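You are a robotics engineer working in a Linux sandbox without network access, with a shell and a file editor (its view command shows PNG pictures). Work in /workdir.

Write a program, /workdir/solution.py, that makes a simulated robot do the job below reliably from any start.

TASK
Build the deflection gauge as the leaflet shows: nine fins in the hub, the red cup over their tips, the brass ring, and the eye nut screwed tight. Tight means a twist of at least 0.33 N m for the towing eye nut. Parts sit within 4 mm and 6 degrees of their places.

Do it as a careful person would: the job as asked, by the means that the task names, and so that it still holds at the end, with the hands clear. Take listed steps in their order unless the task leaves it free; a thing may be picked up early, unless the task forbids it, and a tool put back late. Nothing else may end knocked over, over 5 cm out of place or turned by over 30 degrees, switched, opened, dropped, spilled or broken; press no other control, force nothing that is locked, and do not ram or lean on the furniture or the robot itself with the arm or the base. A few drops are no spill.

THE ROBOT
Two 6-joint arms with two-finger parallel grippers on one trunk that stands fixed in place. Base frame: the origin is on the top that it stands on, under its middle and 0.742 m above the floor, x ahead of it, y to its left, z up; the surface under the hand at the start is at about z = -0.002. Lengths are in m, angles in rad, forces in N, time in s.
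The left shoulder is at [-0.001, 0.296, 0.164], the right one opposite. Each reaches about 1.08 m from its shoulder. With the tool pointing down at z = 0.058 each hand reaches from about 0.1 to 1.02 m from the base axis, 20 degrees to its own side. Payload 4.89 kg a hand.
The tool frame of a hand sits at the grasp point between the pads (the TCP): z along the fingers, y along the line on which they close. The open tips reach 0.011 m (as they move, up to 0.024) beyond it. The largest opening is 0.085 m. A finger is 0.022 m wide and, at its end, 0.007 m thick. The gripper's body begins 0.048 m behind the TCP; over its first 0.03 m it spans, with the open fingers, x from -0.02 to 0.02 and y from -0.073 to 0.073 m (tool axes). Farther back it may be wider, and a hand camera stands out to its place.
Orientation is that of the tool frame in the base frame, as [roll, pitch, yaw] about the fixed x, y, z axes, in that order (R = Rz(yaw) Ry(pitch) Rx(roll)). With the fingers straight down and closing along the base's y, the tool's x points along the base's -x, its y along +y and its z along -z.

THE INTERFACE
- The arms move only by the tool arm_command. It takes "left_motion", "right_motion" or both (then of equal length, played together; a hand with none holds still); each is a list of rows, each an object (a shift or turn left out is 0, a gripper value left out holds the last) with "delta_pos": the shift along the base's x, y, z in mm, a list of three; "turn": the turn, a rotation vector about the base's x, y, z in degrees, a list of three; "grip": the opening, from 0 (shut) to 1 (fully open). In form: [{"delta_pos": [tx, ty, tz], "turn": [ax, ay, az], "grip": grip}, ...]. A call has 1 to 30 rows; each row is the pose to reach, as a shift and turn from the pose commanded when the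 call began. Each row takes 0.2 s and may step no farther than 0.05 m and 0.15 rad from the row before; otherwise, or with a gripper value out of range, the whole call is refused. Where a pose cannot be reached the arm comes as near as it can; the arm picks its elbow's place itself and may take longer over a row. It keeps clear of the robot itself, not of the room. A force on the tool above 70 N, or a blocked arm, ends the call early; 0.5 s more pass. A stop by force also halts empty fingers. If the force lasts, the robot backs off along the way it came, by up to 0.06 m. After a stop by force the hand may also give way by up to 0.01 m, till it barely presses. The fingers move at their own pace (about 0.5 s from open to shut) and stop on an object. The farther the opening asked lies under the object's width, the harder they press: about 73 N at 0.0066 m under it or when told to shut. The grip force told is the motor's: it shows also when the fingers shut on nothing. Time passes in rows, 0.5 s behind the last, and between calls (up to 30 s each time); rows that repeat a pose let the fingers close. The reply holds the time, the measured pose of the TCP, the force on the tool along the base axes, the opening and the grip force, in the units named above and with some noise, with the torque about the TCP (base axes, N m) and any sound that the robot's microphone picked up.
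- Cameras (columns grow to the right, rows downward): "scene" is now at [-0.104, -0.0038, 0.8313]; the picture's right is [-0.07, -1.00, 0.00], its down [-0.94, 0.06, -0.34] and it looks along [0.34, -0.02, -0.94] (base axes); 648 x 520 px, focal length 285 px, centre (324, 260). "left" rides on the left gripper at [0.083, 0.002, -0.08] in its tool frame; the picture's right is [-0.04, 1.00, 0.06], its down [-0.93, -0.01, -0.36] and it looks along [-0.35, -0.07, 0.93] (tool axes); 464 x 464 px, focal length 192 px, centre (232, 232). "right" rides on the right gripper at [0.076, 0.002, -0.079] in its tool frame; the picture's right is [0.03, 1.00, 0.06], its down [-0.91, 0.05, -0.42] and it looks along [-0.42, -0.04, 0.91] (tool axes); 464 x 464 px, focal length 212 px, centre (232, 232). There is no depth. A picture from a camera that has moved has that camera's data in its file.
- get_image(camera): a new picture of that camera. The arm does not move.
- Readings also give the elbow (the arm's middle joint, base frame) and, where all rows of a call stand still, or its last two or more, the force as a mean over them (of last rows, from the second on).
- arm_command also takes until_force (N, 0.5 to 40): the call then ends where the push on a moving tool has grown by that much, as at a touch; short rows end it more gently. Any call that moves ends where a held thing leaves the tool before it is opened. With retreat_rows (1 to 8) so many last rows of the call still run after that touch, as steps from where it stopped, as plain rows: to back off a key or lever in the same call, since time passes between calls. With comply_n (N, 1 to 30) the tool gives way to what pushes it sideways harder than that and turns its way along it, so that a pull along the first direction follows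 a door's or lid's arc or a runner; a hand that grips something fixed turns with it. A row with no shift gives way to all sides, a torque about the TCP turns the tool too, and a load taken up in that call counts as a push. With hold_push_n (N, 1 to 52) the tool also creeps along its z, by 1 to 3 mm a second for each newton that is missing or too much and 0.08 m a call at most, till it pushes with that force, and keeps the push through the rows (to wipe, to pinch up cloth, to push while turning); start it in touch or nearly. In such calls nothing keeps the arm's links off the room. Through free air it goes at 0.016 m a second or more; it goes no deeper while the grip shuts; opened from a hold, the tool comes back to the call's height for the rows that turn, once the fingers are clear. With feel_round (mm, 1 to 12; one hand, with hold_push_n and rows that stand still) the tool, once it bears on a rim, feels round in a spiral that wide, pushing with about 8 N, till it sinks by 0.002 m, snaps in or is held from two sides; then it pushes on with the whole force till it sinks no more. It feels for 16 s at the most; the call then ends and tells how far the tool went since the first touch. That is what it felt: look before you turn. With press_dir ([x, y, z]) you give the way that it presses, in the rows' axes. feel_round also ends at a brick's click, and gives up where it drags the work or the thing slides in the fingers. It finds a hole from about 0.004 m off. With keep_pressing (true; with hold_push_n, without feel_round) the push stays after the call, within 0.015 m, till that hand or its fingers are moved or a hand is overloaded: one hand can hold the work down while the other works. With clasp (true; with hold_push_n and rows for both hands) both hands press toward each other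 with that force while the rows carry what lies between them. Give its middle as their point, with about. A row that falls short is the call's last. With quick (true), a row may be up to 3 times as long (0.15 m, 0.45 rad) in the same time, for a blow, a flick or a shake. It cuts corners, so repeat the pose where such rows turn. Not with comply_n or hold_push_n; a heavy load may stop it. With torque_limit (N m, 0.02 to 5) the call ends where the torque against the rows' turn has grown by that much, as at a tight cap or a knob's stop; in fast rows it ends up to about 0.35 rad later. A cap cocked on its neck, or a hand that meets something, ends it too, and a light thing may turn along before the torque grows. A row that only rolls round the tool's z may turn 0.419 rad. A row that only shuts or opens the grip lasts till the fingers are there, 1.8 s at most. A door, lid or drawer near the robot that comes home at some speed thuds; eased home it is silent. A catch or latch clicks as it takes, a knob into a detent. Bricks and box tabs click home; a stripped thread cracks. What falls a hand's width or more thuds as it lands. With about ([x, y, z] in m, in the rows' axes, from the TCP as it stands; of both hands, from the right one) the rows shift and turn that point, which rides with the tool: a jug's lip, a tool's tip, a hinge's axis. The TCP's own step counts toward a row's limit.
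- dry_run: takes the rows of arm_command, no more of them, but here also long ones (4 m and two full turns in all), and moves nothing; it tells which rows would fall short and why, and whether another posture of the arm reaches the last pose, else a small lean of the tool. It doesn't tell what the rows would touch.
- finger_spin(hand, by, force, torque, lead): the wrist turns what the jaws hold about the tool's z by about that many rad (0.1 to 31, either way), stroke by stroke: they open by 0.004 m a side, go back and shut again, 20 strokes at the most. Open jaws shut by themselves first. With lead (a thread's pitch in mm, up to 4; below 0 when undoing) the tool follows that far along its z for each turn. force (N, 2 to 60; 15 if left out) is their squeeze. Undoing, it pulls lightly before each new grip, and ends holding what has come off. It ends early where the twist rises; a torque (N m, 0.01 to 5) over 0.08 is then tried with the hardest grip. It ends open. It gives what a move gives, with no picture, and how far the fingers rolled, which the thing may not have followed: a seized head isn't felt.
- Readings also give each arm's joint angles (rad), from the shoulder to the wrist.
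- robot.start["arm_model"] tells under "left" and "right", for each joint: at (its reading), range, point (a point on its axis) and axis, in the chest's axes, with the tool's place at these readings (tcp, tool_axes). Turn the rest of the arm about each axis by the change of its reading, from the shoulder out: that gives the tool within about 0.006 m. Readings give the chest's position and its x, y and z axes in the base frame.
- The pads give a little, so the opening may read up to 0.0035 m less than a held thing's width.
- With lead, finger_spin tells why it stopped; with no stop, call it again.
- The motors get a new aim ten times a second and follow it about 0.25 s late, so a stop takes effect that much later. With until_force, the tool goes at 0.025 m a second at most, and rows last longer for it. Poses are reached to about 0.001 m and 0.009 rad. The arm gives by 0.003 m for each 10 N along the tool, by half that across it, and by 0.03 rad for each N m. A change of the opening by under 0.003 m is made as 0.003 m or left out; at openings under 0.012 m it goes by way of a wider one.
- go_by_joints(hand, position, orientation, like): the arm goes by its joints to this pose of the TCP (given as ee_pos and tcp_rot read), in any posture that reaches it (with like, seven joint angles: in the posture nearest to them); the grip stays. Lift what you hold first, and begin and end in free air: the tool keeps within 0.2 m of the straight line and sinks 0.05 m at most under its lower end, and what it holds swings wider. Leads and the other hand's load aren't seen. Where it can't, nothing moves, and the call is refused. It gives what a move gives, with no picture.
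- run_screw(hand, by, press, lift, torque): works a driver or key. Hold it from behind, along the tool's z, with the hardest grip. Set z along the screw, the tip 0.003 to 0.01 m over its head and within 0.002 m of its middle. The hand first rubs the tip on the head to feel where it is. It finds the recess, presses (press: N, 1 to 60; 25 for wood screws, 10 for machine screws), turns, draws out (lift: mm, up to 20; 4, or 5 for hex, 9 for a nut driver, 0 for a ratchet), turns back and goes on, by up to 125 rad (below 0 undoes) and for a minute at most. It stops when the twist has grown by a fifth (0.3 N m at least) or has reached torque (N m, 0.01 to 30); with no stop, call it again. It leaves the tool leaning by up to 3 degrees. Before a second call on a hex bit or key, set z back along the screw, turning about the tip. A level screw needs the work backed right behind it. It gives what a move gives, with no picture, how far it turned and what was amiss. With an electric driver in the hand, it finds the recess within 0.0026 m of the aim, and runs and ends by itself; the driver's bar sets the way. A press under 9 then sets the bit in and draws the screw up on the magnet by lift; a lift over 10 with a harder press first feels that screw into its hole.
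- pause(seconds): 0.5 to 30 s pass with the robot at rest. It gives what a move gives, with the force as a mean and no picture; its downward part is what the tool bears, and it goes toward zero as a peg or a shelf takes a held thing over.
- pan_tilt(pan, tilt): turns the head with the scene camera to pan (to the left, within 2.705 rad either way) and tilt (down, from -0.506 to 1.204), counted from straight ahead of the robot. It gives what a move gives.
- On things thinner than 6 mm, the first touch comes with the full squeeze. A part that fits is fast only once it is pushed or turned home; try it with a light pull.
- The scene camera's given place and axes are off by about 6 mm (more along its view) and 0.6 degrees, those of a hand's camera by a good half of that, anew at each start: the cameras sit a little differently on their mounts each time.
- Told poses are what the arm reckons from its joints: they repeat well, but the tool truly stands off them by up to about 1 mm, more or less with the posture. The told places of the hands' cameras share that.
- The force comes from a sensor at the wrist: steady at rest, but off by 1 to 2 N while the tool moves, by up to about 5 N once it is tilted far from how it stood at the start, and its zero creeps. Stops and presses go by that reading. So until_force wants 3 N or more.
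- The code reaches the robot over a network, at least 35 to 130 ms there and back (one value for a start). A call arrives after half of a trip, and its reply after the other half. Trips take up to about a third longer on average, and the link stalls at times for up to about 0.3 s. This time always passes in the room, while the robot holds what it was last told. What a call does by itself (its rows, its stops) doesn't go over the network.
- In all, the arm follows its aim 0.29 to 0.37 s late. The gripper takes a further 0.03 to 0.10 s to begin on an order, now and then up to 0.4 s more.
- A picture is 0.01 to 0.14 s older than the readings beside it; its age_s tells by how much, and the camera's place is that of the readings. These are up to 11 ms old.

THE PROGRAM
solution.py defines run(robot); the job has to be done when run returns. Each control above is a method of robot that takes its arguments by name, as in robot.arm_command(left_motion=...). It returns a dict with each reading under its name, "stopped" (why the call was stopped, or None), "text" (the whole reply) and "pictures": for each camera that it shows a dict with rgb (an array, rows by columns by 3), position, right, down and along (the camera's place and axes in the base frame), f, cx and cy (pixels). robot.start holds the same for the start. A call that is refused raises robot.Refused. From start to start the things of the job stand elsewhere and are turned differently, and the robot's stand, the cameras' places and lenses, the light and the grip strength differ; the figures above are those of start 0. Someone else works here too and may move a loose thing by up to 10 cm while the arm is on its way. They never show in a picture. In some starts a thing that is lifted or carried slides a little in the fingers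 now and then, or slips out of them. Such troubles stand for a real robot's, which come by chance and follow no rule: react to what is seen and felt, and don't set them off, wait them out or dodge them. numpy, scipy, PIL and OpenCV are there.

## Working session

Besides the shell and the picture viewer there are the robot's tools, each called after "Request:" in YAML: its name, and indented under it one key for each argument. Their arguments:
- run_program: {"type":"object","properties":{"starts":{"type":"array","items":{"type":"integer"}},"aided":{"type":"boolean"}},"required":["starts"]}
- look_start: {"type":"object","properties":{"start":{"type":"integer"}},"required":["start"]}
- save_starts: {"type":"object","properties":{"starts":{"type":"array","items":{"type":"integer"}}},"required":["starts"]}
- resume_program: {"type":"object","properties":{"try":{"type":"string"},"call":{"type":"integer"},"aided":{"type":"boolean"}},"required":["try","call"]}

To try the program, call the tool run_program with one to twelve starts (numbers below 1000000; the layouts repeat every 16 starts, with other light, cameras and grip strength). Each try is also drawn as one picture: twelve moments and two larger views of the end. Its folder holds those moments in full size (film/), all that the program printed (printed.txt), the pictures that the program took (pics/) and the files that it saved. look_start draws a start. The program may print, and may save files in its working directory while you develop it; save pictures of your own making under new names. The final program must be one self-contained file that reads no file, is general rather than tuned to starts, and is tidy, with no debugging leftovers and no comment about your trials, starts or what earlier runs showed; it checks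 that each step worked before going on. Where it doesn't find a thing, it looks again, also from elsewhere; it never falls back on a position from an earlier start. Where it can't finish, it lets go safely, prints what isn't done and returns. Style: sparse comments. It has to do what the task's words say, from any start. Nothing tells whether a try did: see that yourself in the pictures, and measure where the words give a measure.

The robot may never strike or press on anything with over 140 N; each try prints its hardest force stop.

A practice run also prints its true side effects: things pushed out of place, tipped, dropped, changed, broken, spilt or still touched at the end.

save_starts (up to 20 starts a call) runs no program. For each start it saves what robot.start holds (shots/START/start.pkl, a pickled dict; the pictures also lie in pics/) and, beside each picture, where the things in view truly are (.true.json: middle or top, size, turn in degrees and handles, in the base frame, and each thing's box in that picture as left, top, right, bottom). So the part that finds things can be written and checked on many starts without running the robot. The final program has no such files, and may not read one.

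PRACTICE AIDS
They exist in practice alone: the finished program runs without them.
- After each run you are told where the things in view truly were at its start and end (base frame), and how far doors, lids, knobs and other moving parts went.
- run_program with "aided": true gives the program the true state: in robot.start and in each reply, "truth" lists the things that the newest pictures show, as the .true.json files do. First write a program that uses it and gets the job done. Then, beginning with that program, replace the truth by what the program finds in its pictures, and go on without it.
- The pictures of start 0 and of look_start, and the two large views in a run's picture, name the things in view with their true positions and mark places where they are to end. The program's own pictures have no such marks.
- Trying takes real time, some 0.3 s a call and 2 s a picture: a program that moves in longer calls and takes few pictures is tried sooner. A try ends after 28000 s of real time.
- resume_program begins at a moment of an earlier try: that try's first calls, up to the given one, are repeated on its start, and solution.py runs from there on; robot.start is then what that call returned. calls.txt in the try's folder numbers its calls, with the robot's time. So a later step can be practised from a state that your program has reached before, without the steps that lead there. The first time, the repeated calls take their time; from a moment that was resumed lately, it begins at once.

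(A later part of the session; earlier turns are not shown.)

```bash
cd /workdir && cat src/a_kin.py src/b_room.py src/c_shapes.py
```

```text
"""Builds the deflection gauge: nine fins, the red cup, the brass ring and the eye nut."""
import collections
import functools
import itertools

import cv2
import numpy as np
from scipy import ndimage, optimize
from scipy.spatial.transform import Rotation

HANDS = ("left", "right")
OTHER = {"left": "right", "right": "left"}
X, Y, Z = np.eye(3)


# ---------------------------------------------------------------- poses

def unit(v):
    v = np.asarray(v, float)
    return v / np.maximum(np.linalg.norm(v, axis=-1, keepdims=True), 1e-12)


def turn(vector):
    return Rotation.from_rotvec(vector).as_matrix()


def turn_vector(matrix):
    return Rotation.from_matrix(matrix).as_rotvec()


def wrap(angle, period=2 * np.pi):
    return (angle + period / 2) % period - period / 2


def pose(place=(0, 0, 0), axes=np.eye(3)):
    T = np.eye(4)
    T[:3, :3], T[:3, 3] = axes, place
    return T


def flat_pose(x, y, z, yaw):
    return pose((x, y, z), turn(Z * yaw))


def axes_from(x, z):
    z = unit(z)
    x = unit(x - z * (x @ z))
    return np.column_stack([x, np.cross(z, x), z])


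def inverse(T):
    return pose(-T[:3, :3].T @ T[:3, 3], T[:3, :3].T)


def apply(T, points):
    return np.asarray(points, float) @ T[:3, :3].T + T[:3, 3]


def grown(T, size):
    return pose(T[:3, 3] * size, T[:3, :3])


def shifted(T, shift):
    return pose(T[:3, 3] + shift, T[:3, :3])


def turned_about(T, point, vector):
    R = turn(vector)
    return pose(point + R @ (T[:3, 3] - point), R @ T[:3, :3])


def yaw_of(T):
    return np.arctan2(T[1, 0], T[0, 0])


def gap(A, B):
    """Distance and angle between two poses."""
    return np.linalg.norm(A[:3, 3] - B[:3, 3]), np.linalg.norm(turn_vector(A[:3, :3] @ B[:3, :3].T))


def line(A, B, step=0.01, angle=0.1):
    """Poses along the straight way from A (left out) to B."""
    shift, vector = B[:3, 3] - A[:3, 3], turn_vector(B[:3, :3] @ A[:3, :3].T)
    n = int(max(1, np.ceil(np.linalg.norm(shift) / step), np.ceil(np.linalg.norm(vector) / angle)))
    return [pose(A[:3, 3] + shift * k / n, turn(vector * k / n) @ A[:3, :3]) for k in range(1, n + 1)]


def tool_down(place, camera_yaw, pitch=0.0, roll=0.0):
    """Tool pointing down, its camera toward camera_yaw; pitch leans the wrist toward the camera."""
    R = turn(Z * camera_yaw) @ turn(Y * pitch) @ turn(X * roll) @ np.diag([1.0, -1.0, -1.0])
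    return pose(place, R)


# ---------------------------------------------------------------- the arms

SHOULDER = np.array([0.06, -0.42, 0.164])  # the left arm mirrors the right one
UPPER_ARM, FOREARM, SIDE_STEP, WRIST, HAND = 0.425, 0.392, 0.134, 0.1, 0.242
JOINT_LOW = np.array([-2.93, -1.62, 0.2, -1.11, 0.3, -3.01])
JOINT_HIGH = np.array([2.93, 1.91, 2.82, 4.72, 2.84, 3.01])
MIRROR = {"right": np.ones(3), "left": np.array([1.0, -1.0, 1.0])}
FULL_OPEN = 0.085


def chain(hand, q):
    """Four points and three directions along the arm, and the tool's pose, for joint rows q."""
    q = np.atleast_2d(q)
    q1, q2, q3, q4, q5, q6 = q.T[:, :, None]
    ahead, side = np.cos(q1) * X + np.sin(q1) * Y, np.cos(q1) * Y - np.sin(q1) * X
    elbow = SHOULDER + UPPER_ARM * (np.sin(q2) * ahead + np.cos(q2) * Z)
    wrist = elbow + FOREARM * (np.sin(q2 + q3) * ahead + np.cos(q2 + q3) * Z)
    link = np.cos(q2 + q3 - q4) * ahead - np.sin(q2 + q3 - q4) * Z
    centre = wrist + SIDE_STEP * side + WRIST * link
    z = np.cos(q5) * side + np.sin(q5) * np.cross(side, link)
    x = -np.cos(q6) * link - np.sin(q6) * np.cross(z, link)
    m = MIRROR[hand]
    T = np.tile(np.eye(4), (len(q), 1, 1))
    T[:, :3, 0], T[:, :3, 1], T[:, :3, 2] = x * m, np.cross(z * m, x * m), z * m
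    T[:, :3, 3] = (centre + HAND * z) * m
    shoulder = np.broadcast_to(SHOULDER, elbow.shape)
    return np.stack([shoulder, elbow, wrist, centre, side, link, ahead], 1) * m, T


def tool_at(hand, q):
    return chain(hand, q)[1][0]


def joints_for(hand, T):
    """Joint angles for a tool pose with the arm ahead and the elbow up, or None."""
    m = MIRROR[hand]
    x, z = T[:3, 0] * m, T[:3, 2] * m
    centre = T[:3, 3] * m - HAND * z - SHOULDER
    radius = np.hypot(*centre[:2])
    if radius < SIDE_STEP + 0.02:
        return None
    q1 = wrap(np.arctan2(centre[1], centre[0]) - np.arcsin(SIDE_STEP / radius))
    ahead, side = np.array([np.cos(q1), np.sin(q1), 0]), np.array([-np.sin(q1), np.cos(q1), 0])
    link = unit(np.cross(z, side))
    wrist = centre - WRIST * link
    out, up = wrist @ ahead, wrist[2]
    bend = (out ** 2 + up ** 2 - UPPER_ARM ** 2 - FOREARM ** 2) / (2 * UPPER_ARM * FOREARM)
    if abs(bend) > 1:
        return None
    q3 = np.arccos(bend)
    q2 = np.arctan2(out, up) - np.arctan2(FOREARM * np.sin(q3), UPPER_ARM + FOREARM * bend)
    q4 = wrap(q2 + q3 - np.arctan2(-link[2], link @ ahead) - 1.8) + 1.8
    q = np.array([q1, q2, q3, q4, np.arccos(np.clip(z @ side, -1, 1)), np.arctan2(-x @ np.cross(z, link), -x @ link)])
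    return q if np.all((q > JOINT_LOW) & (q < JOINT_HIGH)) else None


# ---------------------------------------------------------------- clearance and paths

def block(T, half, rim=0.0):
    return inverse(T), np.array(half, float), rim, False


def drum(x, y, low, high, radius):
    return inverse(pose((x, y, (low + high) / 2))), np.array([radius, 1.0, (high - low) / 2]), 0.0, True


def rod(a, b, radius):
    a, b = np.array(a, float), np.array(b, float)
    across = Y if abs(unit(b - a)[1]) < 0.9 else X
    return block(pose((a + b) / 2, axes_from(across, b - a)), (0, 0, np.linalg.norm(b - a) / 2), radius)


def solid_distances(points, solids):
    """Signed distance from each point to each solid."""
    frames, half, rim, is_round = (np.array(column, np.float32) for column in zip(*solids))
    flat = points.reshape(-1, 3).astype(np.float32)
    x, y, z = (np.abs(flat @ frames[:, k, :3].T + frames[:, k, 3]) for k in range(3))
    rounds = is_round > 0
    x[:, rounds], y[:, rounds] = np.hypot(x[:, rounds], y[:, rounds]), 0
    x, y, z = x - half[:, 0], y - half[:, 1], z - half[:, 2]
    outside = np.sqrt(np.maximum(x, 0) ** 2 + np.maximum(y, 0) ** 2 + np.maximum(z, 0) ** 2)
    inside = np.minimum(np.maximum(np.maximum(x, y), z), 0)
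    return (outside + inside - rim).reshape(*points.shape[:-1], -1)


TRUNK = [
    rod((-0.008, 0, 0.13), (-0.17, 0, 0.8), 0.022),
    rod((-0.18, 0, 0.88), (-0.12, 0, 0.87), 0.09),
    block(pose((-0.018, 0, 0.118)), (0.094, 0.024, 0.016)),
    drum(-0.082, 0, 0.1, 0.14, 0.034),
    drum(0, 0, 0, 0.1, 0.056),
]
FEET = {hand: [drum(0.06, y, 0, 0.225, 0.062), drum(0.06, y, 0, 0.05, 0.077)]
        for hand, y in (("left", 0.42), ("right", -0.42))}
BOUNDS = [block(pose((x, 0, 0.5)), (0.1, 2, 1)) for x in (-0.54, 0.8)]


def arm_ball_table():
    """Each ball of an arm as weights on the rows that chain gives, with its radius."""
    balls = [((1, 0, 0, 0, s, 0, 0), 0.061) for s in (0.07, 0.11, 0.145)]
    balls += [((1, 0, 0, 0, 0.178, 0, s), 0.03) for s in (-0.032, 0.032)]
    balls += [((1 - t, t, 0, 0, 0.138, 0, 0), 0.06 if abs(t - 0.5) > 0.25 else 0.052) for t in np.arange(1, 8) / 8]
    balls += [((0, 1, 0, 0, s, 0, 0), 0.066) for s in (0.15, 0.085, 0.02)]
    balls += [((0, 1 - t, t, 0, 0.007, 0, 0), 0.046) for t in np.arange(1, 8) / 8]
    balls += [((0, 0, 1, 0, s, 0, 0), 0.046) for s in (-0.015, 0.03, 0.08)]
    balls += [((0, 0, 1, 0, SIDE_STEP, s, 0), 0.046) for s in (-0.02, 0.02, 0.06)]
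    return np.array([weights for weights, _ in balls]), np.array([radius for _, radius in balls])


ARM_WEIGHTS, ARM_RADII = arm_ball_table()
UPPER_BALLS, FOREARM_BALLS = 15, 22


def finger_reach(opening):
    """How far the finger tips stand beyond the TCP."""
    return np.sqrt(0.0575 ** 2 - (opening / 2 - 0.0055) ** 2) - 0.033


def hand_balls(opening):
    """Balls (x, y, z, radius) in the tool's frame that fill wrist, gripper, camera and fingers."""
    inner, tip = opening / 2, finger_reach(opening)
    knuckle = 0.0552 + 0.16 * inner, -0.0633 - 0.55 * inner
    balls = [(0, 0, z, 0.045) for z in (-0.26, -0.22, -0.18, -0.145, -0.115)]
    balls += [(0.048, 0, -0.105, 0.014), (0.076, 0, -0.093, 0.025)]
    for side in (-1, 1):
        half = [(x, inner + 0.0037, tip - z, 0.005) for x in (-0.007, 0, 0.007) for z in (0.004, 0.012, 0.02)]
        half += [(x, inner + y, tip - z, r) for x in (-0.006, 0.006)
                 for y, z, r in ((0.006, 0.03, 0.008), (0.012, 0.042, 0.011), (0.025, 0.052, 0.011))]
        half += [(x, 0.0132 + t * (inner - 0.0057), -0.0773 + t * (tip + 0.033), 0.01)
                 for x in (-0.011, 0.011) for t in (0.3, 0.65, 1)]
        half += [(0, (inner + 0.025 + knuckle[0]) / 2, (tip - 0.052 + knuckle[1]) / 2, 0.016)]
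        half += [(0, *knuckle, 0.017), (0, 0.02, -0.092, 0.03)]
        balls += [(x, side * y, z, r) for x, y, z, r in half]
    return np.array(balls)


def arm_balls(hand, q, tool_balls):
    rows, T = chain(hand, q)
    at_tool = tool_balls[:, :3] @ T[:, :3, :3].transpose(0, 2, 1) + T[:, None, :3, 3]
    return np.concatenate([ARM_WEIGHTS @ rows, at_tool], 1), np.concatenate([ARM_RADII, tool_balls[:, 3]])


def arm_solids(hand, q, opening):
    """A resting arm as solids."""
    rows, T = chain(hand, q)
    (shoulder, elbow, wrist, centre, side, link, _), T = rows[0], T[0]
    tip = finger_reach(opening)
    return [
        rod(shoulder, shoulder + 0.15 * side, 0.066),
        rod(shoulder + 0.138 * side, elbow + 0.138 * side, 0.058),
        rod(elbow + 0.02 * side, elbow + 0.15 * side, 0.066),
        rod(elbow + 0.007 * side, wrist + 0.007 * side, 0.046),
        rod(wrist - 0.015 * side, wrist + SIDE_STEP * side, 0.046),
        rod(centre - 0.12 * link, centre, 0.046),
        rod(*apply(T, [(0, 0, -0.26), (0, 0, -0.11)]), 0.045),
        rod(*apply(T, [(0.05, 0, -0.1), (0.076, 0, -0.093)]), 0.025),
        block(T @ pose((0, 0, -0.062)), (0.02, 0.075, 0.035)),
        block(T @ pose((0, 0, tip - 0.025)), (0.013, opening / 2 + 0.015, 0.025)),
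    ]


class Space:
    """Where one arm may be, given the solids of the room and of the rest of the robot."""

    def __init__(self, hand, tool_balls, room, robot):
        self.hand, self.tool_balls = hand, tool_balls
        self.room, self.robot = room, robot + TRUNK + FEET[OTHER[hand]]

    def gaps(self, q):
        """For joint rows q, the gaps of the arm's sections to the room's solids and to the robot itself."""
        centres, radii = arm_balls(self.hand, q, self.tool_balls)
        n, k = len(centres), len(self.room)
        outer = solid_distances(centres, self.room + self.robot + FEET[self.hand]) - radii[:, None]
        outer[:, :UPPER_BALLS, -2:] = 1.0
        outer = np.minimum.reduceat(outer, (0, UPPER_BALLS, len(ARM_RADII) + 4), axis=1)
        far, near = slice(FOREARM_BALLS, None), slice(FOREARM_BALLS)
        own = np.linalg.norm(centres[:, far, None] - centres[:, None, near], axis=-1) - radii[far, None] - radii[near]
        own[:, :len(ARM_RADII) + 3 - FOREARM_BALLS, UPPER_BALLS:] = 1.0
        return outer[:, :, :k].reshape(n, -1), np.hstack([outer[:, :, k:].reshape(n, -1), own.min((1, 2))[:, None]])

    def leeway(self, q):
        """The least gap along joint rows q; the bench, which is the room's first solid, may come closest."""
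        room, robot = self.gaps(q)
        room[:, ::len(self.room)] *= 5
        return min(room.min(), robot.min() - 0.008)

    def straight(self, poses):
        """Joint rows for poses that follow one another, or None where the arm cannot follow."""
        rows = [joints_for(self.hand, T) for T in poses]
        if any(q is None for q in rows) or (len(rows) > 1 and np.abs(np.diff(rows, axis=0)).max() > 0.6):
            return None
        return np.array(rows)

    def path(self, start, goal, rng):
        """Corners in joint space of a free way from start to goal, or None."""
        for margin, effort in ((0.025, 0), (0.014, 0), (0.02, 200), (0.007, 400)):
            corners = self.search(start, goal, rng, margin, effort)
            if corners:
                return corners
        return None

    def search(self, start, goal, rng, margin, effort):
        need = [np.minimum(g.min(0) - 0.002, margin) for g in self.gaps(np.array([start, goal]))]

        def free(a, b):
            n = int(np.ceil(joint_travel(a, b) / 0.02)) + 1
            rows = np.linspace(b, a, n, endpoint=False)
            for part in (rows[::5], np.delete(rows, slice(None, None, 5), 0)):
                if len(part) and not all(np.all(g >= least) for g, least in zip(self.gaps(part), need)):
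                    return False
            return True

        if free(start, goal):
            return [start, goal]
        ends = [tool_at(self.hand, q) for q in (start, goal)]
        trees = [[(start, None)], [(goal, None)]]
        for tree, T in zip(trees, ends):
            for rise in (0.05, 0.1, 0.17, 0.25, 0.33):
                q = joints_for(self.hand, shifted(T, Z * rise))
                if q is None or not free(tree[-1][0], q):
                    break
                tree.append((q, tree[-1]))
        pairs = sorted(itertools.product(*map(enumerate, trees)), key=lambda p: p[0][0] + p[1][0])
        link = next(((a, b) for (_, a), (_, b) in pairs[1:] if free(a[0], b[0])), None)
        for k in range(effort):
            if link:
                break
            mine, theirs = trees[k % 2], trees[1 - k % 2]
            aim = start + (goal - start) * rng.uniform(-0.2, 1.2, 6) + rng.normal(0, 0.5, 6)
            aim = np.clip(aim, JOINT_LOW, JOINT_HIGH)
            near = min(mine, key=lambda node: joint_travel(node[0], aim))
            q = near[0] + (aim - near[0]) * min(1.0, 0.35 / joint_travel(near[0], aim))
            same = joints_for(self.hand, tool_at(self.hand, q))
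            if same is None or np.abs(same - q).max() > 0.01 or not free(near[0], q):
                continue
            mine.append((q, near))
            other = min(theirs, key=lambda node: joint_travel(node[0], q))
            if free(q, other[0]):
                link = (other, mine[-1]) if k % 2 else (mine[-1], other)
        if not link:
            return None
        corners = list(ancestors(link[0]))[::-1] + list(ancestors(link[1]))
        short, k = [start], 0
        while k < len(corners) - 1:
            k = next((j for j in range(len(corners) - 1, k + 1, -1) if free(corners[k], corners[j])), k + 1)
            short.append(corners[k])
        return short


def joint_travel(a, b):
    """About how far the arm's parts move between two postures."""
    return np.linalg.norm((a - b) * (0.75, 0.75, 0.55, 0.35, 0.3, 0.12)) + 1e-9


def ancestors(node):
    while node:
        yield node[0]
        node = node[1]


# ---------------------------------------------------------------- the parts' shapes

MM = 0.001


class Shape:
    """Triangles, points with tangents on the sharp edges, and chords with normals on the curved faces."""

    def __init__(self, faces=(), edges=(), chords=()):
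        self.faces = np.reshape(faces, (-1, 3, 3))
        self.edges = np.reshape(edges, (-1, 2, 3))
        self.chords = np.reshape(chords, (-1, 4, 3))

    def __add__(self, other):
        return Shape(*(np.concatenate(both) for both in zip(vars(self).values(), vars(other).values())))

    def placed(self, T):
        R = T[:3, :3].T
        return Shape(apply(T, self.faces), np.hstack([apply(T, self.edges[:, :1]), self.edges[:, 1:] @ R]),
                     np.hstack([apply(T, self.chords[:, :2]), self.chords[:, 2:] @ R]))

    def outline(self, eye):
        """Points and tangents on the sharp edges, and where the curved faces turn away from the eye."""
        a, b, m, n = self.chords.transpose(1, 0, 2)
        u, v = ((eye - a) * m).sum(1), ((eye - b) * n).sum(1)
        k = u * v < 0
        t = (u[k] / (u[k] - v[k]))[:, None]
        points = a[k] + t * (b - a)[k]
        tangents = unit(np.cross(m[k] + t * (n - m)[k], eye - points))
        return np.vstack([self.edges[:, 0], points]), np.vstack([self.edges[:, 1], tangents])


def skin(grid):
    a, b, c, d = grid[:-1, :-1], grid[1:, :-1], grid[1:, 1:], grid[:-1, 1:]
    return Shape(np.stack([a, b, c, a, c, d], 2))


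def strokes(corners, spacing, closed=True):
    corners, edges = np.array(corners, float), []
    for a, b in zip(corners if closed else corners[:-1], np.roll(corners, -1, 0)):
        n = round(np.linalg.norm(b - a) / spacing)
        edges += [((a + (b - a) * (k + 0.5) / n) * MM, unit(b - a)) for k in range(n)]
    return Shape(edges=edges)


def spokes(count):
    angles = np.linspace(0, 2 * np.pi, count + 1)
    return np.column_stack([np.cos(angles), np.sin(angles), 0 * angles])


def lathe(profile, sharp, spacing):
    """A turned part from (radius, height) pairs; sharp lists those that show as a circle."""
    profile, out = np.array(profile) * MM, spokes(32)
    shape = skin(np.array([r * spokes(16) + z * Z for r, z in profile]))
    for r, z in profile[list(sharp)]:
        shape += Shape(edges=[(r * u + z * Z, np.cross(Z, u)) for u in spokes(int(2 * np.pi * r / MM / spacing))[1:]])
    for a, b in zip(profile, profile[1:]):
        normals = unit((b - a)[1] * out - (b - a)[0] * Z)
        n = round(abs(b - a)[1] / MM / spacing) if b[1] > a[1] else 0
        for r, z in (a + (b - a) * (k + 0.5) / n for k in range(n)):
            points = r * out + z * Z
            shape += Shape(chords=np.stack([points[:-1], points[1:], normals[:-1], normals[1:]], 1))
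    return shape


def torus(major, minor):
    out, around = spokes(24)[:, None], spokes(16)[None]
    normals = out * around[..., :1] + Z * around[..., 1:2]
    grid = (major * out + minor * normals) * MM
    across = np.stack([grid[1:, :-1], grid[1:, 1:], normals[1:, :-1], normals[1:, 1:]], 2)
    along = np.stack([grid[:-1, 1::2], grid[1:, 1::2], normals[:-1, 1::2], normals[1:, 1::2]], 2)
    return skin(grid[:, ::2]) + Shape(chords=across) + Shape(chords=along)


def prism(section, half, middle, spacing):
    """A section of (x, z) corners, all in sight of its middle, drawn out along y."""
    rims = np.array([[(x, y, z) for x, z in section + section[:1]] for y in (-half, half)])
    hubs = np.array([[(middle[0], y, middle[1])] * (len(section) + 1) for y in (-half, half)])
    shape = skin(np.array([hubs[0], rims[0], rims[1], hubs[1]]) * MM)
    for corners in [*rims, *rims.transpose(1, 0, 2)[1:]]:
        shape += strokes(corners, spacing if len(corners) > 2 else min(spacing, half * 0.7), closed=False)
    return shape


def rack_shape(slots):
    half = (slots - 1) * RACK_PITCH / MM / 2 + 18
    return (prism([(-36, 0), (36, 0), (36, 8), (-36, 8)], half, (0, 4), 8)
            + prism([(-28, 8), (22.2, 8), (22.2, 32.6), (-28, 32.6)], half, (0, 20), 8))


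def rack_seats(slots):
    return [pose((-0.0155, (k - (slots - 1) / 2) * RACK_PITCH, 0.008)) for k in range(slots)]


FINS, RACK_PITCH = 9, 0.0435
HUB_SEATS = [flat_pose(0, 0, 0, 2 * np.pi * k / FINS) @ pose((0.0145, 0, 0.0082)) for k in range(FINS)]
SLOT_DEPTH, HUB_RADIUS, HUB_TOP, STUD_TOP = 0.0244, 0.0475, 0.0326, 0.2125
CUP_SEAT, RING_SEAT, NUT_SEAT = 0.158, 0.189, 0.1995

SLOT = strokes([(-0.5, -2.75, 24.5), (19, -2.75, 24.5), (19, 2.75, 24.5), (-0.5, 2.75, 24.5)], 3.5)
HUB = sum((SLOT.placed(seat) for seat in HUB_SEATS),
          lathe([(47.4, 0), (47.3, 32.7), (10.2, 32.7), (10.2, 192), (5.3, 197), (5.3, 212), (0, 212)], (0, 1, 3, 5), 5))
HUB_BASE = Shape(HUB.faces, HUB.edges[HUB.edges[:, 0, 2] < 0.05], HUB.chords[HUB.chords[:, 0, 2] < 0.1])
FIN = prism([(0, 0), (18.5, 0), (18.5, 24.3), (31.4, 24.3), (60, 59), (60, 112), (27, 146.8), (8.1, 146.8),
             (8.1, 157.7), (6, 159.8), (0, 159.8)], 2.5, (4, 80), 5)
CUP = lathe([(10.5, 12), (24, 12), (29, 0), (30.3, 0), (30.3, 14), (17.7, 18), (17.7, 30.5), (10.5, 30.5), (10.5, 12)],
            (0, 3, 4, 5, 6, 7), 3.5)
RING = lathe([(10.9, 0.4), (18.6, 0.4), (18.6, 10), (10.9, 10), (10.9, 0.4)], range(4), 2.5)
NUT = (lathe([(6, 12), (6, 0), (14.4, 0), (14.4, 13.6), (8.5, 20.7), (0, 20.7)], (1, 2, 3), 3)
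       + torus(17.35, 5.1).placed(pose((0, 0, 0.0371), turn(Y * np.pi / 2))))
LEAFLET_HALF, LEAFLET_HEIGHT = np.array([0.0975, 0.2125]), 0.269
LEAFLET = prism([(-97.5, 0), (97.5, 0), (0, 269)], 212.5, (0, 90), 12)
```

```bash
cd /workdir && cat src/d_sight.py src/e_find.py
```

```text
# ---------------------------------------------------------------- pictures

def balls_in(solid):
    """A row of balls that about fills a solid."""
    frame, half, rim, is_round = solid
    k = 2 if is_round else half.argmax()
    radius = half[0] if is_round else np.sort(half)[1] + rim
    end = max(half[k] + rim - 0.6 * radius, 0)
    centres = apply(inverse(frame), np.linspace(-end, end, int(3 * end / radius) + 2)[:, None] * np.eye(3)[k])
    return np.column_stack([centres, np.full(len(centres), radius)])


FIXED_BALLS = np.vstack([balls_in(solid) for solid in TRUNK + FEET["left"] + FEET["right"]])


def ball_ranges(eye, rays, balls):
    """How far each ray from the eye runs before it meets a ball."""
    centres = (balls[:, :3] - eye).astype(np.float32)
    outside = (centres ** 2).sum(1) - balls[:, 3].astype(np.float32) ** 2
    along = rays.astype(np.float32) @ centres[outside > 0].T
    inside = along ** 2 - outside[outside > 0]
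    return np.where((inside > 0) & (along > 0), along - np.sqrt(np.abs(inside)), 9.0).min(-1)


def face_ranges(eye, rays, faces):
    """How far each ray from the eye runs before it meets a triangle."""
    if not len(rays):
        return np.zeros(0)
    axes = axes_from(unit((0.3, 0.5, 0.8)), rays.mean(0))
    rays, corners = (rays @ axes).astype(np.float32), ((faces - eye) @ axes).astype(np.float32)
    flat, spread = (v[..., :2] / np.maximum(v[..., 2:], 1e-4) for v in (corners, rays))
    a, b, c = corners[np.all((flat.max(1) > spread.min(0)) & (flat.min(1) < spread.max(0)), 1)].transpose(1, 0, 2)
    volume = (a * np.cross(b, c)).sum(1)
    real = np.abs(volume) > 1e-11
    u, v, w = (rays @ (np.cross(p, q)[real].T / volume[real]) for p, q in ((b, c), (c, a), (a, b)))
    return 1 / np.where(np.minimum(np.minimum(u, v), w) >= 0, u + v + w, 0).max(1, initial=0.1)


def sample(image, pixels, method=cv2.INTER_LINEAR):
    pixels = np.asarray(pixels, np.float32)
    values = cv2.remap(image, pixels.reshape(len(pixels), -1, 2), None, method)
    return values.reshape(pixels.shape[:-1] + image.shape[2:])


def doubled(directions):
    """Directions at twice their angle, so that opposite ones are alike."""
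    x, y = directions[..., 0], directions[..., 1]
    return np.stack([x * x - y * y, 2 * x * y], -1) / (x * x + y * y + 1e-18)[..., None]


def edge_field(image):
    """At each pixel, the doubled direction of the colour's steepest change, times that change."""
    level = cv2.GaussianBlur(image, (0, 0), 5) + 25
    gx, gy = (cv2.Scharr(image, cv2.CV_32F, k, 1 - k, scale=1 / 32) / level for k in (1, 0))
    field = np.dstack([(gx * gx - gy * gy) @ np.ones(3, np.float32), (2 * gx * gy) @ np.ones(3, np.float32)])
    return field / np.sqrt(np.hypot(field[..., :1], field[..., 1:]) + 1e-12)


def crests(field, grain):
    """The edge field thinned to its crests, with strong edges all counting alike."""
    strength = np.hypot(field[..., 0], field[..., 1]) + 1e-9
    return field * ((strength / cv2.dilate(strength, np.ones((3, 3)))) ** 4 * strength
                    / (strength ** 2 + grain ** 2))[..., None]


class View:
    """One picture of a hand's camera."""

    def __init__(self, picture, hand, mount, robot_balls):
        u, _, vt = np.linalg.svd(np.column_stack([picture["right"], picture["down"], picture["along"]]))
        self.told, self.hand, self.mount = pose(picture["position"], u @ vt), hand, mount
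        self.rgb, self.focal = cv2.GaussianBlur(np.asarray(picture["rgb"], np.float32), (0, 0), 0.55), picture["f"]
        self.centre = np.array([picture["cx"], picture["cy"]]) - 0.5
        self.extent = np.array(self.rgb.shape[1::-1])
        self.robot_balls = np.vstack([robot_balls, FIXED_BALLS])
        self.edges = edge_field(self.rgb)
        self.grain = 2.5 * float(np.median(np.linalg.norm(self.edges[:len(self.rgb) // 2], axis=-1))) + 0.005
        self.blurs = {}

    @property
    def T(self):
        return self.told @ self.mount

    @property
    def eye(self):
        return self.T[:3, 3]

    def project(self, points):
        local = apply(inverse(self.T), points)
        return self.centre + self.focal * local[..., :2] / np.maximum(local[..., 2:], 1e-3)

    def rays(self, pixels):
        flat = (pixels - self.centre) / self.focal
        return unit(np.concatenate([flat, np.ones_like(flat[..., :1])], -1) @ self.T[:3, :3].T)

    def on_level(self, pixels, z):
        rays = self.rays(pixels)
        return self.eye + rays * (z - self.eye[2]) / rays[..., 2:]

    def frames(self, pixels):
        return np.all((pixels > 3) & (pixels < self.extent - 4), -1)

    def robot_ranges(self):
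        grid = np.dstack(np.meshgrid(*(np.arange(1.5, n, 4) for n in self.extent)))
        ranges = cv2.erode(ball_ranges(self.eye, self.rays(grid), self.robot_balls), np.ones((3, 3)))
        return cv2.resize(ranges, tuple(self.extent), interpolation=cv2.INTER_NEAREST)

    def open_to(self, points):
        """The pixels of a grid of points, and which of them are in the picture and not behind the robot."""
        pixels = self.project(points)
        free = sample(self.robot_ranges, pixels, cv2.INTER_NEAREST) > np.linalg.norm(points - self.eye, axis=-1)
        return pixels, free & self.frames(pixels)

    def lines(self, blur):
        if blur not in self.blurs:
            field = cv2.GaussianBlur(crests(self.edges, self.grain), (0, 0), blur) * (1.5 + 1.3 * blur)
            self.blurs[blur] = field / np.sqrt(1 + (field ** 2).sum(-1, keepdims=True))
        return self.blurs[blur]

    def outline(self, shape, T, size, blockers=None):
        """The shape's edge points and tangents that show here, in its own frame."""
        eye = self.eye
        points, tangents = shape.outline(apply(inverse(T), eye) / size)
        world = apply(T, points * size)
        ranges, rays = np.linalg.norm(world - eye, axis=1), unit(world - eye)
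        keep = np.flatnonzero(self.frames(self.project(world)) & (np.abs((rays @ T[:3, :3] * tangents).sum(1)) < 0.98))
        keep = keep[ball_ranges(eye, rays[keep], self.robot_balls) > ranges[keep]]
        keep = keep[face_ranges(eye, rays[keep], apply(T, shape.faces * size)) > ranges[keep] - 0.0012]
        if blockers is not None:
            keep = keep[face_ranges(eye, rays[keep], blockers) > ranges[keep] - 0.002]
        keep = keep[np.unique(self.project(world[keep]) // 2 @ (1, 4096), return_index=True)[1]]
        return points[keep], tangents[keep]

    def normals(self, points, tangents):
        along = unit(self.project(points + 1e-4 * tangents) - self.project(points))
        return along[:, ::-1] * (1, -1)


def level_grid(low, high, cell, z):
    xs, ys = np.meshgrid(np.arange(low[0], high[0], cell), np.arange(low[1], high[1], cell))
    return np.dstack([xs, ys, np.full_like(xs, z)])


# ---------------------------------------------------------------- where the cameras really sit

def grain_matches(views, z, reach, cell=0.0015, half=13):
    """Pixels of pairs of views that show the same patch of the bench's grain."""
    grid, maps, found = level_grid((-0.15, -0.7), (0.7, 0.7), cell, z), [], []
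    for view in views:
        pixels, shown = view.open_to(grid)
        image = sample(np.log(view.rgb.mean(-1) + 25), pixels, cv2.INTER_CUBIC)
        shown = (shown & (unit(view.eye - grid)[..., 2] > 0.55)).astype(np.uint8)
        maps.append((cv2.GaussianBlur(image, (0, 0), 0.6) - cv2.GaussianBlur(image, (0, 0), 4),
                     cv2.erode(shown, np.ones((2 * (half + reach) + 1,) * 2), borderValue=0)))
    wide = half + reach
    for a, b in itertools.combinations(range(len(views)), 2):
        pairs = []
        for i, j in np.argwhere((maps[a][1] & maps[b][1])[::18, ::18]) * 18:
            likeness = cv2.matchTemplate(maps[b][0][i - wide:i + wide + 1, j - wide:j + wide + 1],
                                         maps[a][0][i - half:i + half + 1, j - half:j + half + 1], cv2.TM_CCOEFF_NORMED)
            _, best, _, (x, y) = cv2.minMaxLoc(likeness)
            if best < 0.75 or min(x, y) == 0 or max(x, y) == 2 * reach:
                continue
            n = likeness[y - 1:y + 2, x - 1:x + 2].astype(float).T
            skew = (n[2, 2] + n[0, 0] - n[0, 2] - n[2, 0]) / 4
            curve = -np.array([[n[2, 1] - 2 * n[1, 1] + n[0, 1], skew], [skew, n[1, 2] - 2 * n[1, 1] + n[1, 0]]])
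            if np.linalg.eigvalsh(curve)[0] > 0.025:
                shift = np.linalg.solve(curve, [n[2, 1] - n[0, 1], n[1, 2] - n[1, 0]]) / 2 + (x - reach, y - reach)
                pairs.append((grid[i, j], grid[i, j] + np.append(shift * cell, 0)))
        if pairs:
            first, second = np.transpose(pairs, (1, 0, 2))
            found.append((views[a], views[a].project(first), views[b], views[b].project(second)))
    return found


def calibrate(views, z):
    """Corrects the mount that one camera's views share till they agree about the bench; gives its height."""
    mount = views[0].mount
    x = np.array([*mount[:3, 3], *turn_vector(mount[:3, :3]), z])

    def misses(x, matches):
        mount[:] = pose(x[:3], turn(x[3:6]))
        apart = [(a.on_level(p, x[6]) - b.on_level(q, x[6]))[:, :2].ravel() / MM for a, p, b, q in matches]
        return np.concatenate(apart + [x * 30])

    for reach in (8, 3):
        matches = grain_matches(views, x[6], reach)
        for scale in (2.0, 0.3):
            x = optimize.least_squares(misses, x, args=(matches,), loss="cauchy", f_scale=scale, x_scale=0.01).x
        left = np.abs(misses(x, matches))
    return x[6], int((left < 0.6).sum() // 2)


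# ---------------------------------------------------------------- fitting shapes to edges

class Slack:
    """How far a pose may be off: shifts and turns in a frame, and a share of the size."""

    def __init__(self, frame, shifts, turns, size=0.0):
        self.frame = frame
        self.spread = np.array([*np.broadcast_to(shifts, 3), *np.broadcast_to(turns, 3), size])

    def moves(self, steps):
        steps = np.atleast_2d(steps) * self.spread
        moves = np.tile(np.eye(4), (len(steps), 1, 1))
        moves[:, :3, :3], moves[:, :3, 3] = turn(steps[:, 3:6]), steps[:, :3]
        return self.frame @ moves @ inverse(self.frame), np.exp(steps[:, 6])

    def carry(self, steps, T, size, points):
        moves, growth = self.moves(steps)
        poses = moves @ T
        return size * growth[:, None, None] * (points @ poses[:, :3, :3].transpose(0, 2, 1)) + poses[:, None, :3, 3]


class Fit:
    """A shape's pose, found by laying its edges on those in the views."""

    def __init__(self, shape, T, size, slack, views, blockers=None):
        self.shape, self.first, self.slack, self.views, self.blockers = shape, (T, size), slack, views, blockers
        self.step = np.zeros(7)
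        self.score, self.count, self.doubt = 0.0, 0, slack.spread

    @property
    def T(self):
        return self.slack.moves(self.step)[0][0] @ self.first[0]

    @property
    def size(self):
        return self.slack.moves(self.step)[1][0] * self.first[1]

    def sighted(self, most):
        T, size, rng = self.T, self.size, np.random.default_rng(0)
        for view in self.views:
            points, tangents = view.outline(self.shape, T, size, self.blockers)
            keep = rng.permutation(len(points))[:most]
            if len(keep) > 3:
                yield view, points[keep], view.normals(apply(T, points[keep] * size), tangents[keep] @ T[:3, :3].T)

    def search(self, blurs=(4, 2, 2, 1), tries=500):
        """Tries many poses within the slack, closing in on the best."""
        rng, sighted = np.random.default_rng(0), list(self.sighted(max(50, 400 // len(self.views))))
        if sighted:
            best, spread = self.step[None], 1.0
            for blur in blurs:
                steps = np.vstack([best, best[rng.integers(len(best), size=tries)] + rng.normal(0, spread, (tries, 7))])
                votes = [(sample(view.lines(blur), view.project(self.slack.carry(steps, *self.first, points)))
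                          * doubled(normals)).sum(-1) for view, points, normals in sighted]
                scores = np.hstack(votes).mean(1) - 0.004 * (steps[:, self.slack.spread > 0] ** 2).sum(1)
                best, spread = steps[np.argsort(-scores)[:tries // 50]], spread * 0.4
            self.step = best[0]
        return self

    def refine(self, reaches=(4, 2.5, 1.5)):
        for reach in reaches:
            offsets, rates, peaks, places = np.arange(-reach - 1, reach + 1.1, 0.5), [], [], []
            for view, points, normals in self.sighted(400):
                probes = self.step + np.vstack([np.zeros(7), 1e-3 * np.eye(7)])
                pixels = view.project(self.slack.carry(probes, *self.first, points))
                rates.append(((pixels[1:] - pixels[0]) * normals).sum(-1).T / 1e-3)
                across = sample(view.edges, pixels[0][:, None] + offsets[:, None] * normals[:, None], cv2.INTER_CUBIC)
                strength = (across * doubled(normals)[:, None]).sum(-1) / view.grain
                before, at, after = strength[:, :-2], strength[:, 1:-1], strength[:, 2:]
                aligned = at * view.grain > 0.6 * np.linalg.norm(across[:, 1:-1], axis=-1)
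                peaks.append(np.where(aligned & (at > before) & (at >= after), at ** 2 / (at ** 2 + 1), 0))
                places.append(offsets[1:-1] + 0.25 * (after - before) / np.maximum(2 * at - before - after, 1e-6))
            if not rates:
                self.score, self.count = 0.0, 0
                return self
            rates, peaks, places = np.vstack(rates), np.vstack(peaks), np.vstack(places)
            change, rows = np.zeros(7), np.arange(len(rates))
            for width in np.geomspace(reach * 0.8, max(reach * 0.3, 0.7), 6):
                pull = peaks * np.exp(-0.5 * ((places - (rates @ change)[:, None]) / width) ** 2)
                pick = pull.argmax(1)
                weighted = rates.T * pull[rows, pick] / (1 + width ** 2)
                stiffness = weighted @ rates + np.eye(7)
                change = np.linalg.solve(stiffness, weighted @ places[rows, pick] - self.step)
            self.step = self.step + change
            self.score, self.count = pull.max(1).mean(), len(rows)
            self.doubt = np.sqrt(np.diag(np.linalg.inv(stiffness))) * self.slack.spread
        return self


# ---------------------------------------------------------------- finding things

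BENCH_AREA = np.array([(-0.16, -0.62), (0.56, 0.62)])


class Level:
    """The edges that the views agree on in one level plane."""
    CELL = 0.002

    def __init__(self, views, z, area=BENCH_AREA):
        self.z, self.grid = z, level_grid(*area, self.CELL, z)
        field, weights = np.zeros((*self.grid.shape[:2], 2), np.float32), 0.5
        for view in views:
            pixels, shown = view.open_to(self.grid)
            ranges = np.linalg.norm(view.eye - self.grid, axis=-1)
            weight = shown * np.clip(((view.eye[2] - z) / ranges - 0.35) / 0.4, 0, 1) * np.minimum(0.45 / ranges, 2)
            if weight.any():
                edges = edge_field(sample(view.rgb, pixels))
                grain = 2.5 * np.median(np.linalg.norm(edges[weight > 0], axis=-1)) + 0.005
                field += crests(edges, grain) * weight[..., None]
                weights = weights + weight[..., None]
        field /= weights
        self.field = cv2.GaussianBlur(field, (0, 0), 1) - cv2.GaussianBlur(field, (0, 0), 8)

    def likely(self, shape, size, rests, count):
        """The poses, each a rest shifted along the bench, where the shape's edges at this level fit best."""
        maps = []
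        for T in rests:
            points, tangents = shape.placed(pose(axes=T[:3, :3])).outline(Z * 100)
            points = points * size + T[:3, 3]
            keep = (np.abs(points[:, 2] - self.z) < 0.012) & (np.abs(tangents[:, 2]) < 0.8)
            cells = np.round(points[keep, :2] / self.CELL).astype(int)
            half = np.abs(cells).max()
            kernel = np.zeros((2 * half + 1, 2 * half + 1, 2), np.float32)
            np.add.at(kernel, (cells[:, 1] + half, cells[:, 0] + half), -doubled(tangents[keep]) / keep.sum())
            maps.append(sum(cv2.filter2D(self.field[..., k], -1, kernel[..., k], borderType=cv2.BORDER_CONSTANT)
                            for k in (0, 1)))
        return peaks(maps, rests, self.grid, count)


def peaks(maps, rests, grid, count):
    which, best, found = np.argmax(maps, 0), np.max(maps, 0), []
    for _ in range(count):
        x, y = cv2.minMaxLoc(best)[3]
        found.append(shifted(rests[which[y, x]], grid[y, x] * (1, 1, 0)))
        cv2.circle(best, (x, y), 14, -1, -1)
    return found


def spun(T, count, whole=2 * np.pi):
    return [flat_pose(0, 0, 0, whole * k / count) @ T for k in range(count)]


def nearest_views(views, point, count):
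    """The views that show a point best."""
    around = point + np.vstack([np.eye(3), -np.eye(3)[:2]])[None] * 0.025
    worth = [view.open_to(around)[1].mean() / np.linalg.norm(view.eye - point) for view in views]
    return [views[k] for k in np.argsort(worth)[::-1][:count]]


def on_bench(T, shift, yaw, size=0.0):
    return Slack(pose(T[:3, 3]), (shift, shift, 0.0005), (0, 0, yaw), size)


def find_hub(views, bench):
    guesses = Level(views, bench + HUB_TOP * 0.96).likely(HUB, 0.96, spun(pose(Z * bench), 4, 2 * np.pi / FINS), 3)
    fits = [Fit(HUB, T, 0.96, on_bench(T, 0.002, 0.08, 0.06), nearest_views(views, T[:3, 3] + Z * 0.03, 8))
            for T in guesses]
    return max((fit.search().refine() for fit in fits), key=lambda fit: fit.score)


def faces_of(shape, T, size):
    return apply(T, shape.faces * size)


def in_slot(T, size, lean):
    return Slack(T @ pose(np.array([0.009, 0, 0.012]) * size), (0.001, 0.001, 0.0005), (lean, lean / 2, 0.03))


def fit_rack(views, T, size, slots):
    """Fits of a rack and then of each fin in it, which may lean in its slot."""
    def fin_faces(T):
        return [faces_of(FIN.placed(seat), T, size) for seat in rack_seats(slots)]

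    rack = Fit(rack_shape(slots), T, size, on_bench(T, 0.005, 0.04), views, np.vstack(fin_faces(T)))
    T = rack.search((4, 2, 1), 200).refine().T
    fits, faces = [rack], fin_faces(T) + [faces_of(rack.shape, T, size)]
    for k, seat in enumerate(rack_seats(slots)):
        foot = T @ grown(seat, size)
        fin = Fit(FIN, foot, size, in_slot(foot, size, 0.06), views, np.vstack(faces[:k] + faces[k + 1:]))
        fits.append(fin.search((2, 1), 200).refine((2.5, 1.5)))
    return fits


def find_racks(views, bench, size):
    """For each rack, the fits of the rack and of its fins."""
    seeds, racks = [], []
    ledge, foot = np.array([0.013, 0, 0.147]) * size, np.array([0.009, 0, 0.012]) * size
    rests = spun(pose((-ledge[0], 0, bench + 0.008)), 36)
    for T in Level(views, bench + 0.155 * size).likely(FIN, size, rests, 24):
        near = nearest_views(views, T[:3, 3] + Z * 0.08, 7)
        for G in (T, turned_about(T, apply(T, ledge), Z * np.pi)):
            slack = Slack(G @ pose(ledge), (0.006, 0.002, 0.0005), (0.05, 0.02, 0.12))
            seeds.append(Fit(FIN, G, size, slack, near).search().refine((2.5, 1.5)))
    for seed in sorted(seeds, key=lambda fit: -fit.score)[:FINS + 3]:
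        fins = [fit for rack in racks for fit in rack[1:]]
        if len(fins) < FINS and all(gap(seed.T, fin.T)[0] > 0.05 for fin in fins):
            upright = flat_pose(*apply(seed.T, foot)[:2], bench + 0.02 * size, yaw_of(seed.T)) @ pose(-foot)
            rack = max((fit_rack(seed.views, upright @ inverse(grown(seat, size)), size, slots)
                        for slots in (4, 5) for seat in rack_seats(slots)),
                       key=lambda fits: sum(fit.score - 0.22 for fit in fits))
            if np.median([fit.score for fit in rack]) > 0.3:
                racks.append(rack)
    return racks


def tints(view, points):
    """How red and how blue a grid of points looks, and which of them the view shows."""
    pixels, shown = view.open_to(points)
    return np.log(sample(view.rgb, pixels) + 8) @ np.array([(1, -0.5), (-1, -0.5), (0, 1)]), shown


def standing_out(fit, tint):
    """How much more of a tint a fitted thing has than most of what lies around it."""
    inner = faces_of(fit.shape, fit.T, fit.size).mean(1)
    outer = inner.mean(0) + spokes(32) * (0.012 + 0.6 * np.ptp(inner, axis=0).max())
    seen = [[colours[shown] @ tint for colours, shown in (tints(view, inner[None]), tints(view, outer[None]))]
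            for view in fit.views]
    return np.median([a.mean() - np.quantile(b, 0.75) for a, b in seen if len(a) and len(b)] or [0.0])


def bare_bench(views, bench):
    """A grid on the bench, and where enough views show the colour of its wood."""
    grid = level_grid((-0.45, -0.7), (0.75, 0.7), 0.005, bench)
    middle = np.all(np.abs(grid[..., :2] - (0.16, 0)) < (0.16, 0.33), -1)
    votes = 0
    for hand in HANDS:
        tint, shown = map(np.array, zip(*(tints(view, grid) for view in views if view.hand == hand)))
        blue = tint[..., 1] - np.median(tint[shown & middle, 1])
        votes = votes + (shown * ((np.abs(blue + 0.1) < 0.2) - 0.15)).sum(0)
    return grid, (votes > 0).astype(np.float32)


def find_leaflet(views, grid, bare):
    """The leaflet's stand, sought where the bench's colour has a hole of its size."""
    rests, maps = spun(pose(Z * grid[0, 0, 2]), 24, np.pi), []
    for T in rests:
        out = (np.abs(apply(inverse(T), level_grid((-0.28, -0.28), (0.281, 0.281), 0.005, 0))[..., :2]) - LEAFLET_HALF)
        inside, around = out.max(-1) < 0, np.abs(out.max(-1) - 0.025) < 0.025
        maps.append(cv2.filter2D(bare, -1, around / around.sum() - inside / inside.sum(), borderType=cv2.BORDER_CONSTANT))
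    fits = [Fit(LEAFLET, T @ pose(Y * k * 0.03), 1.0, Slack(T, (0.01, 0.02, 0), (0, 0, 0.06), 0.06), views)
            for T in peaks(maps, rests, grid, 4) for k in (-1, 0, 1)]
    return max((fit.search((8, 4, 4, 2, 1)).refine() for fit in fits), key=lambda fit: (fit.score - 0.1) * fit.count)
```

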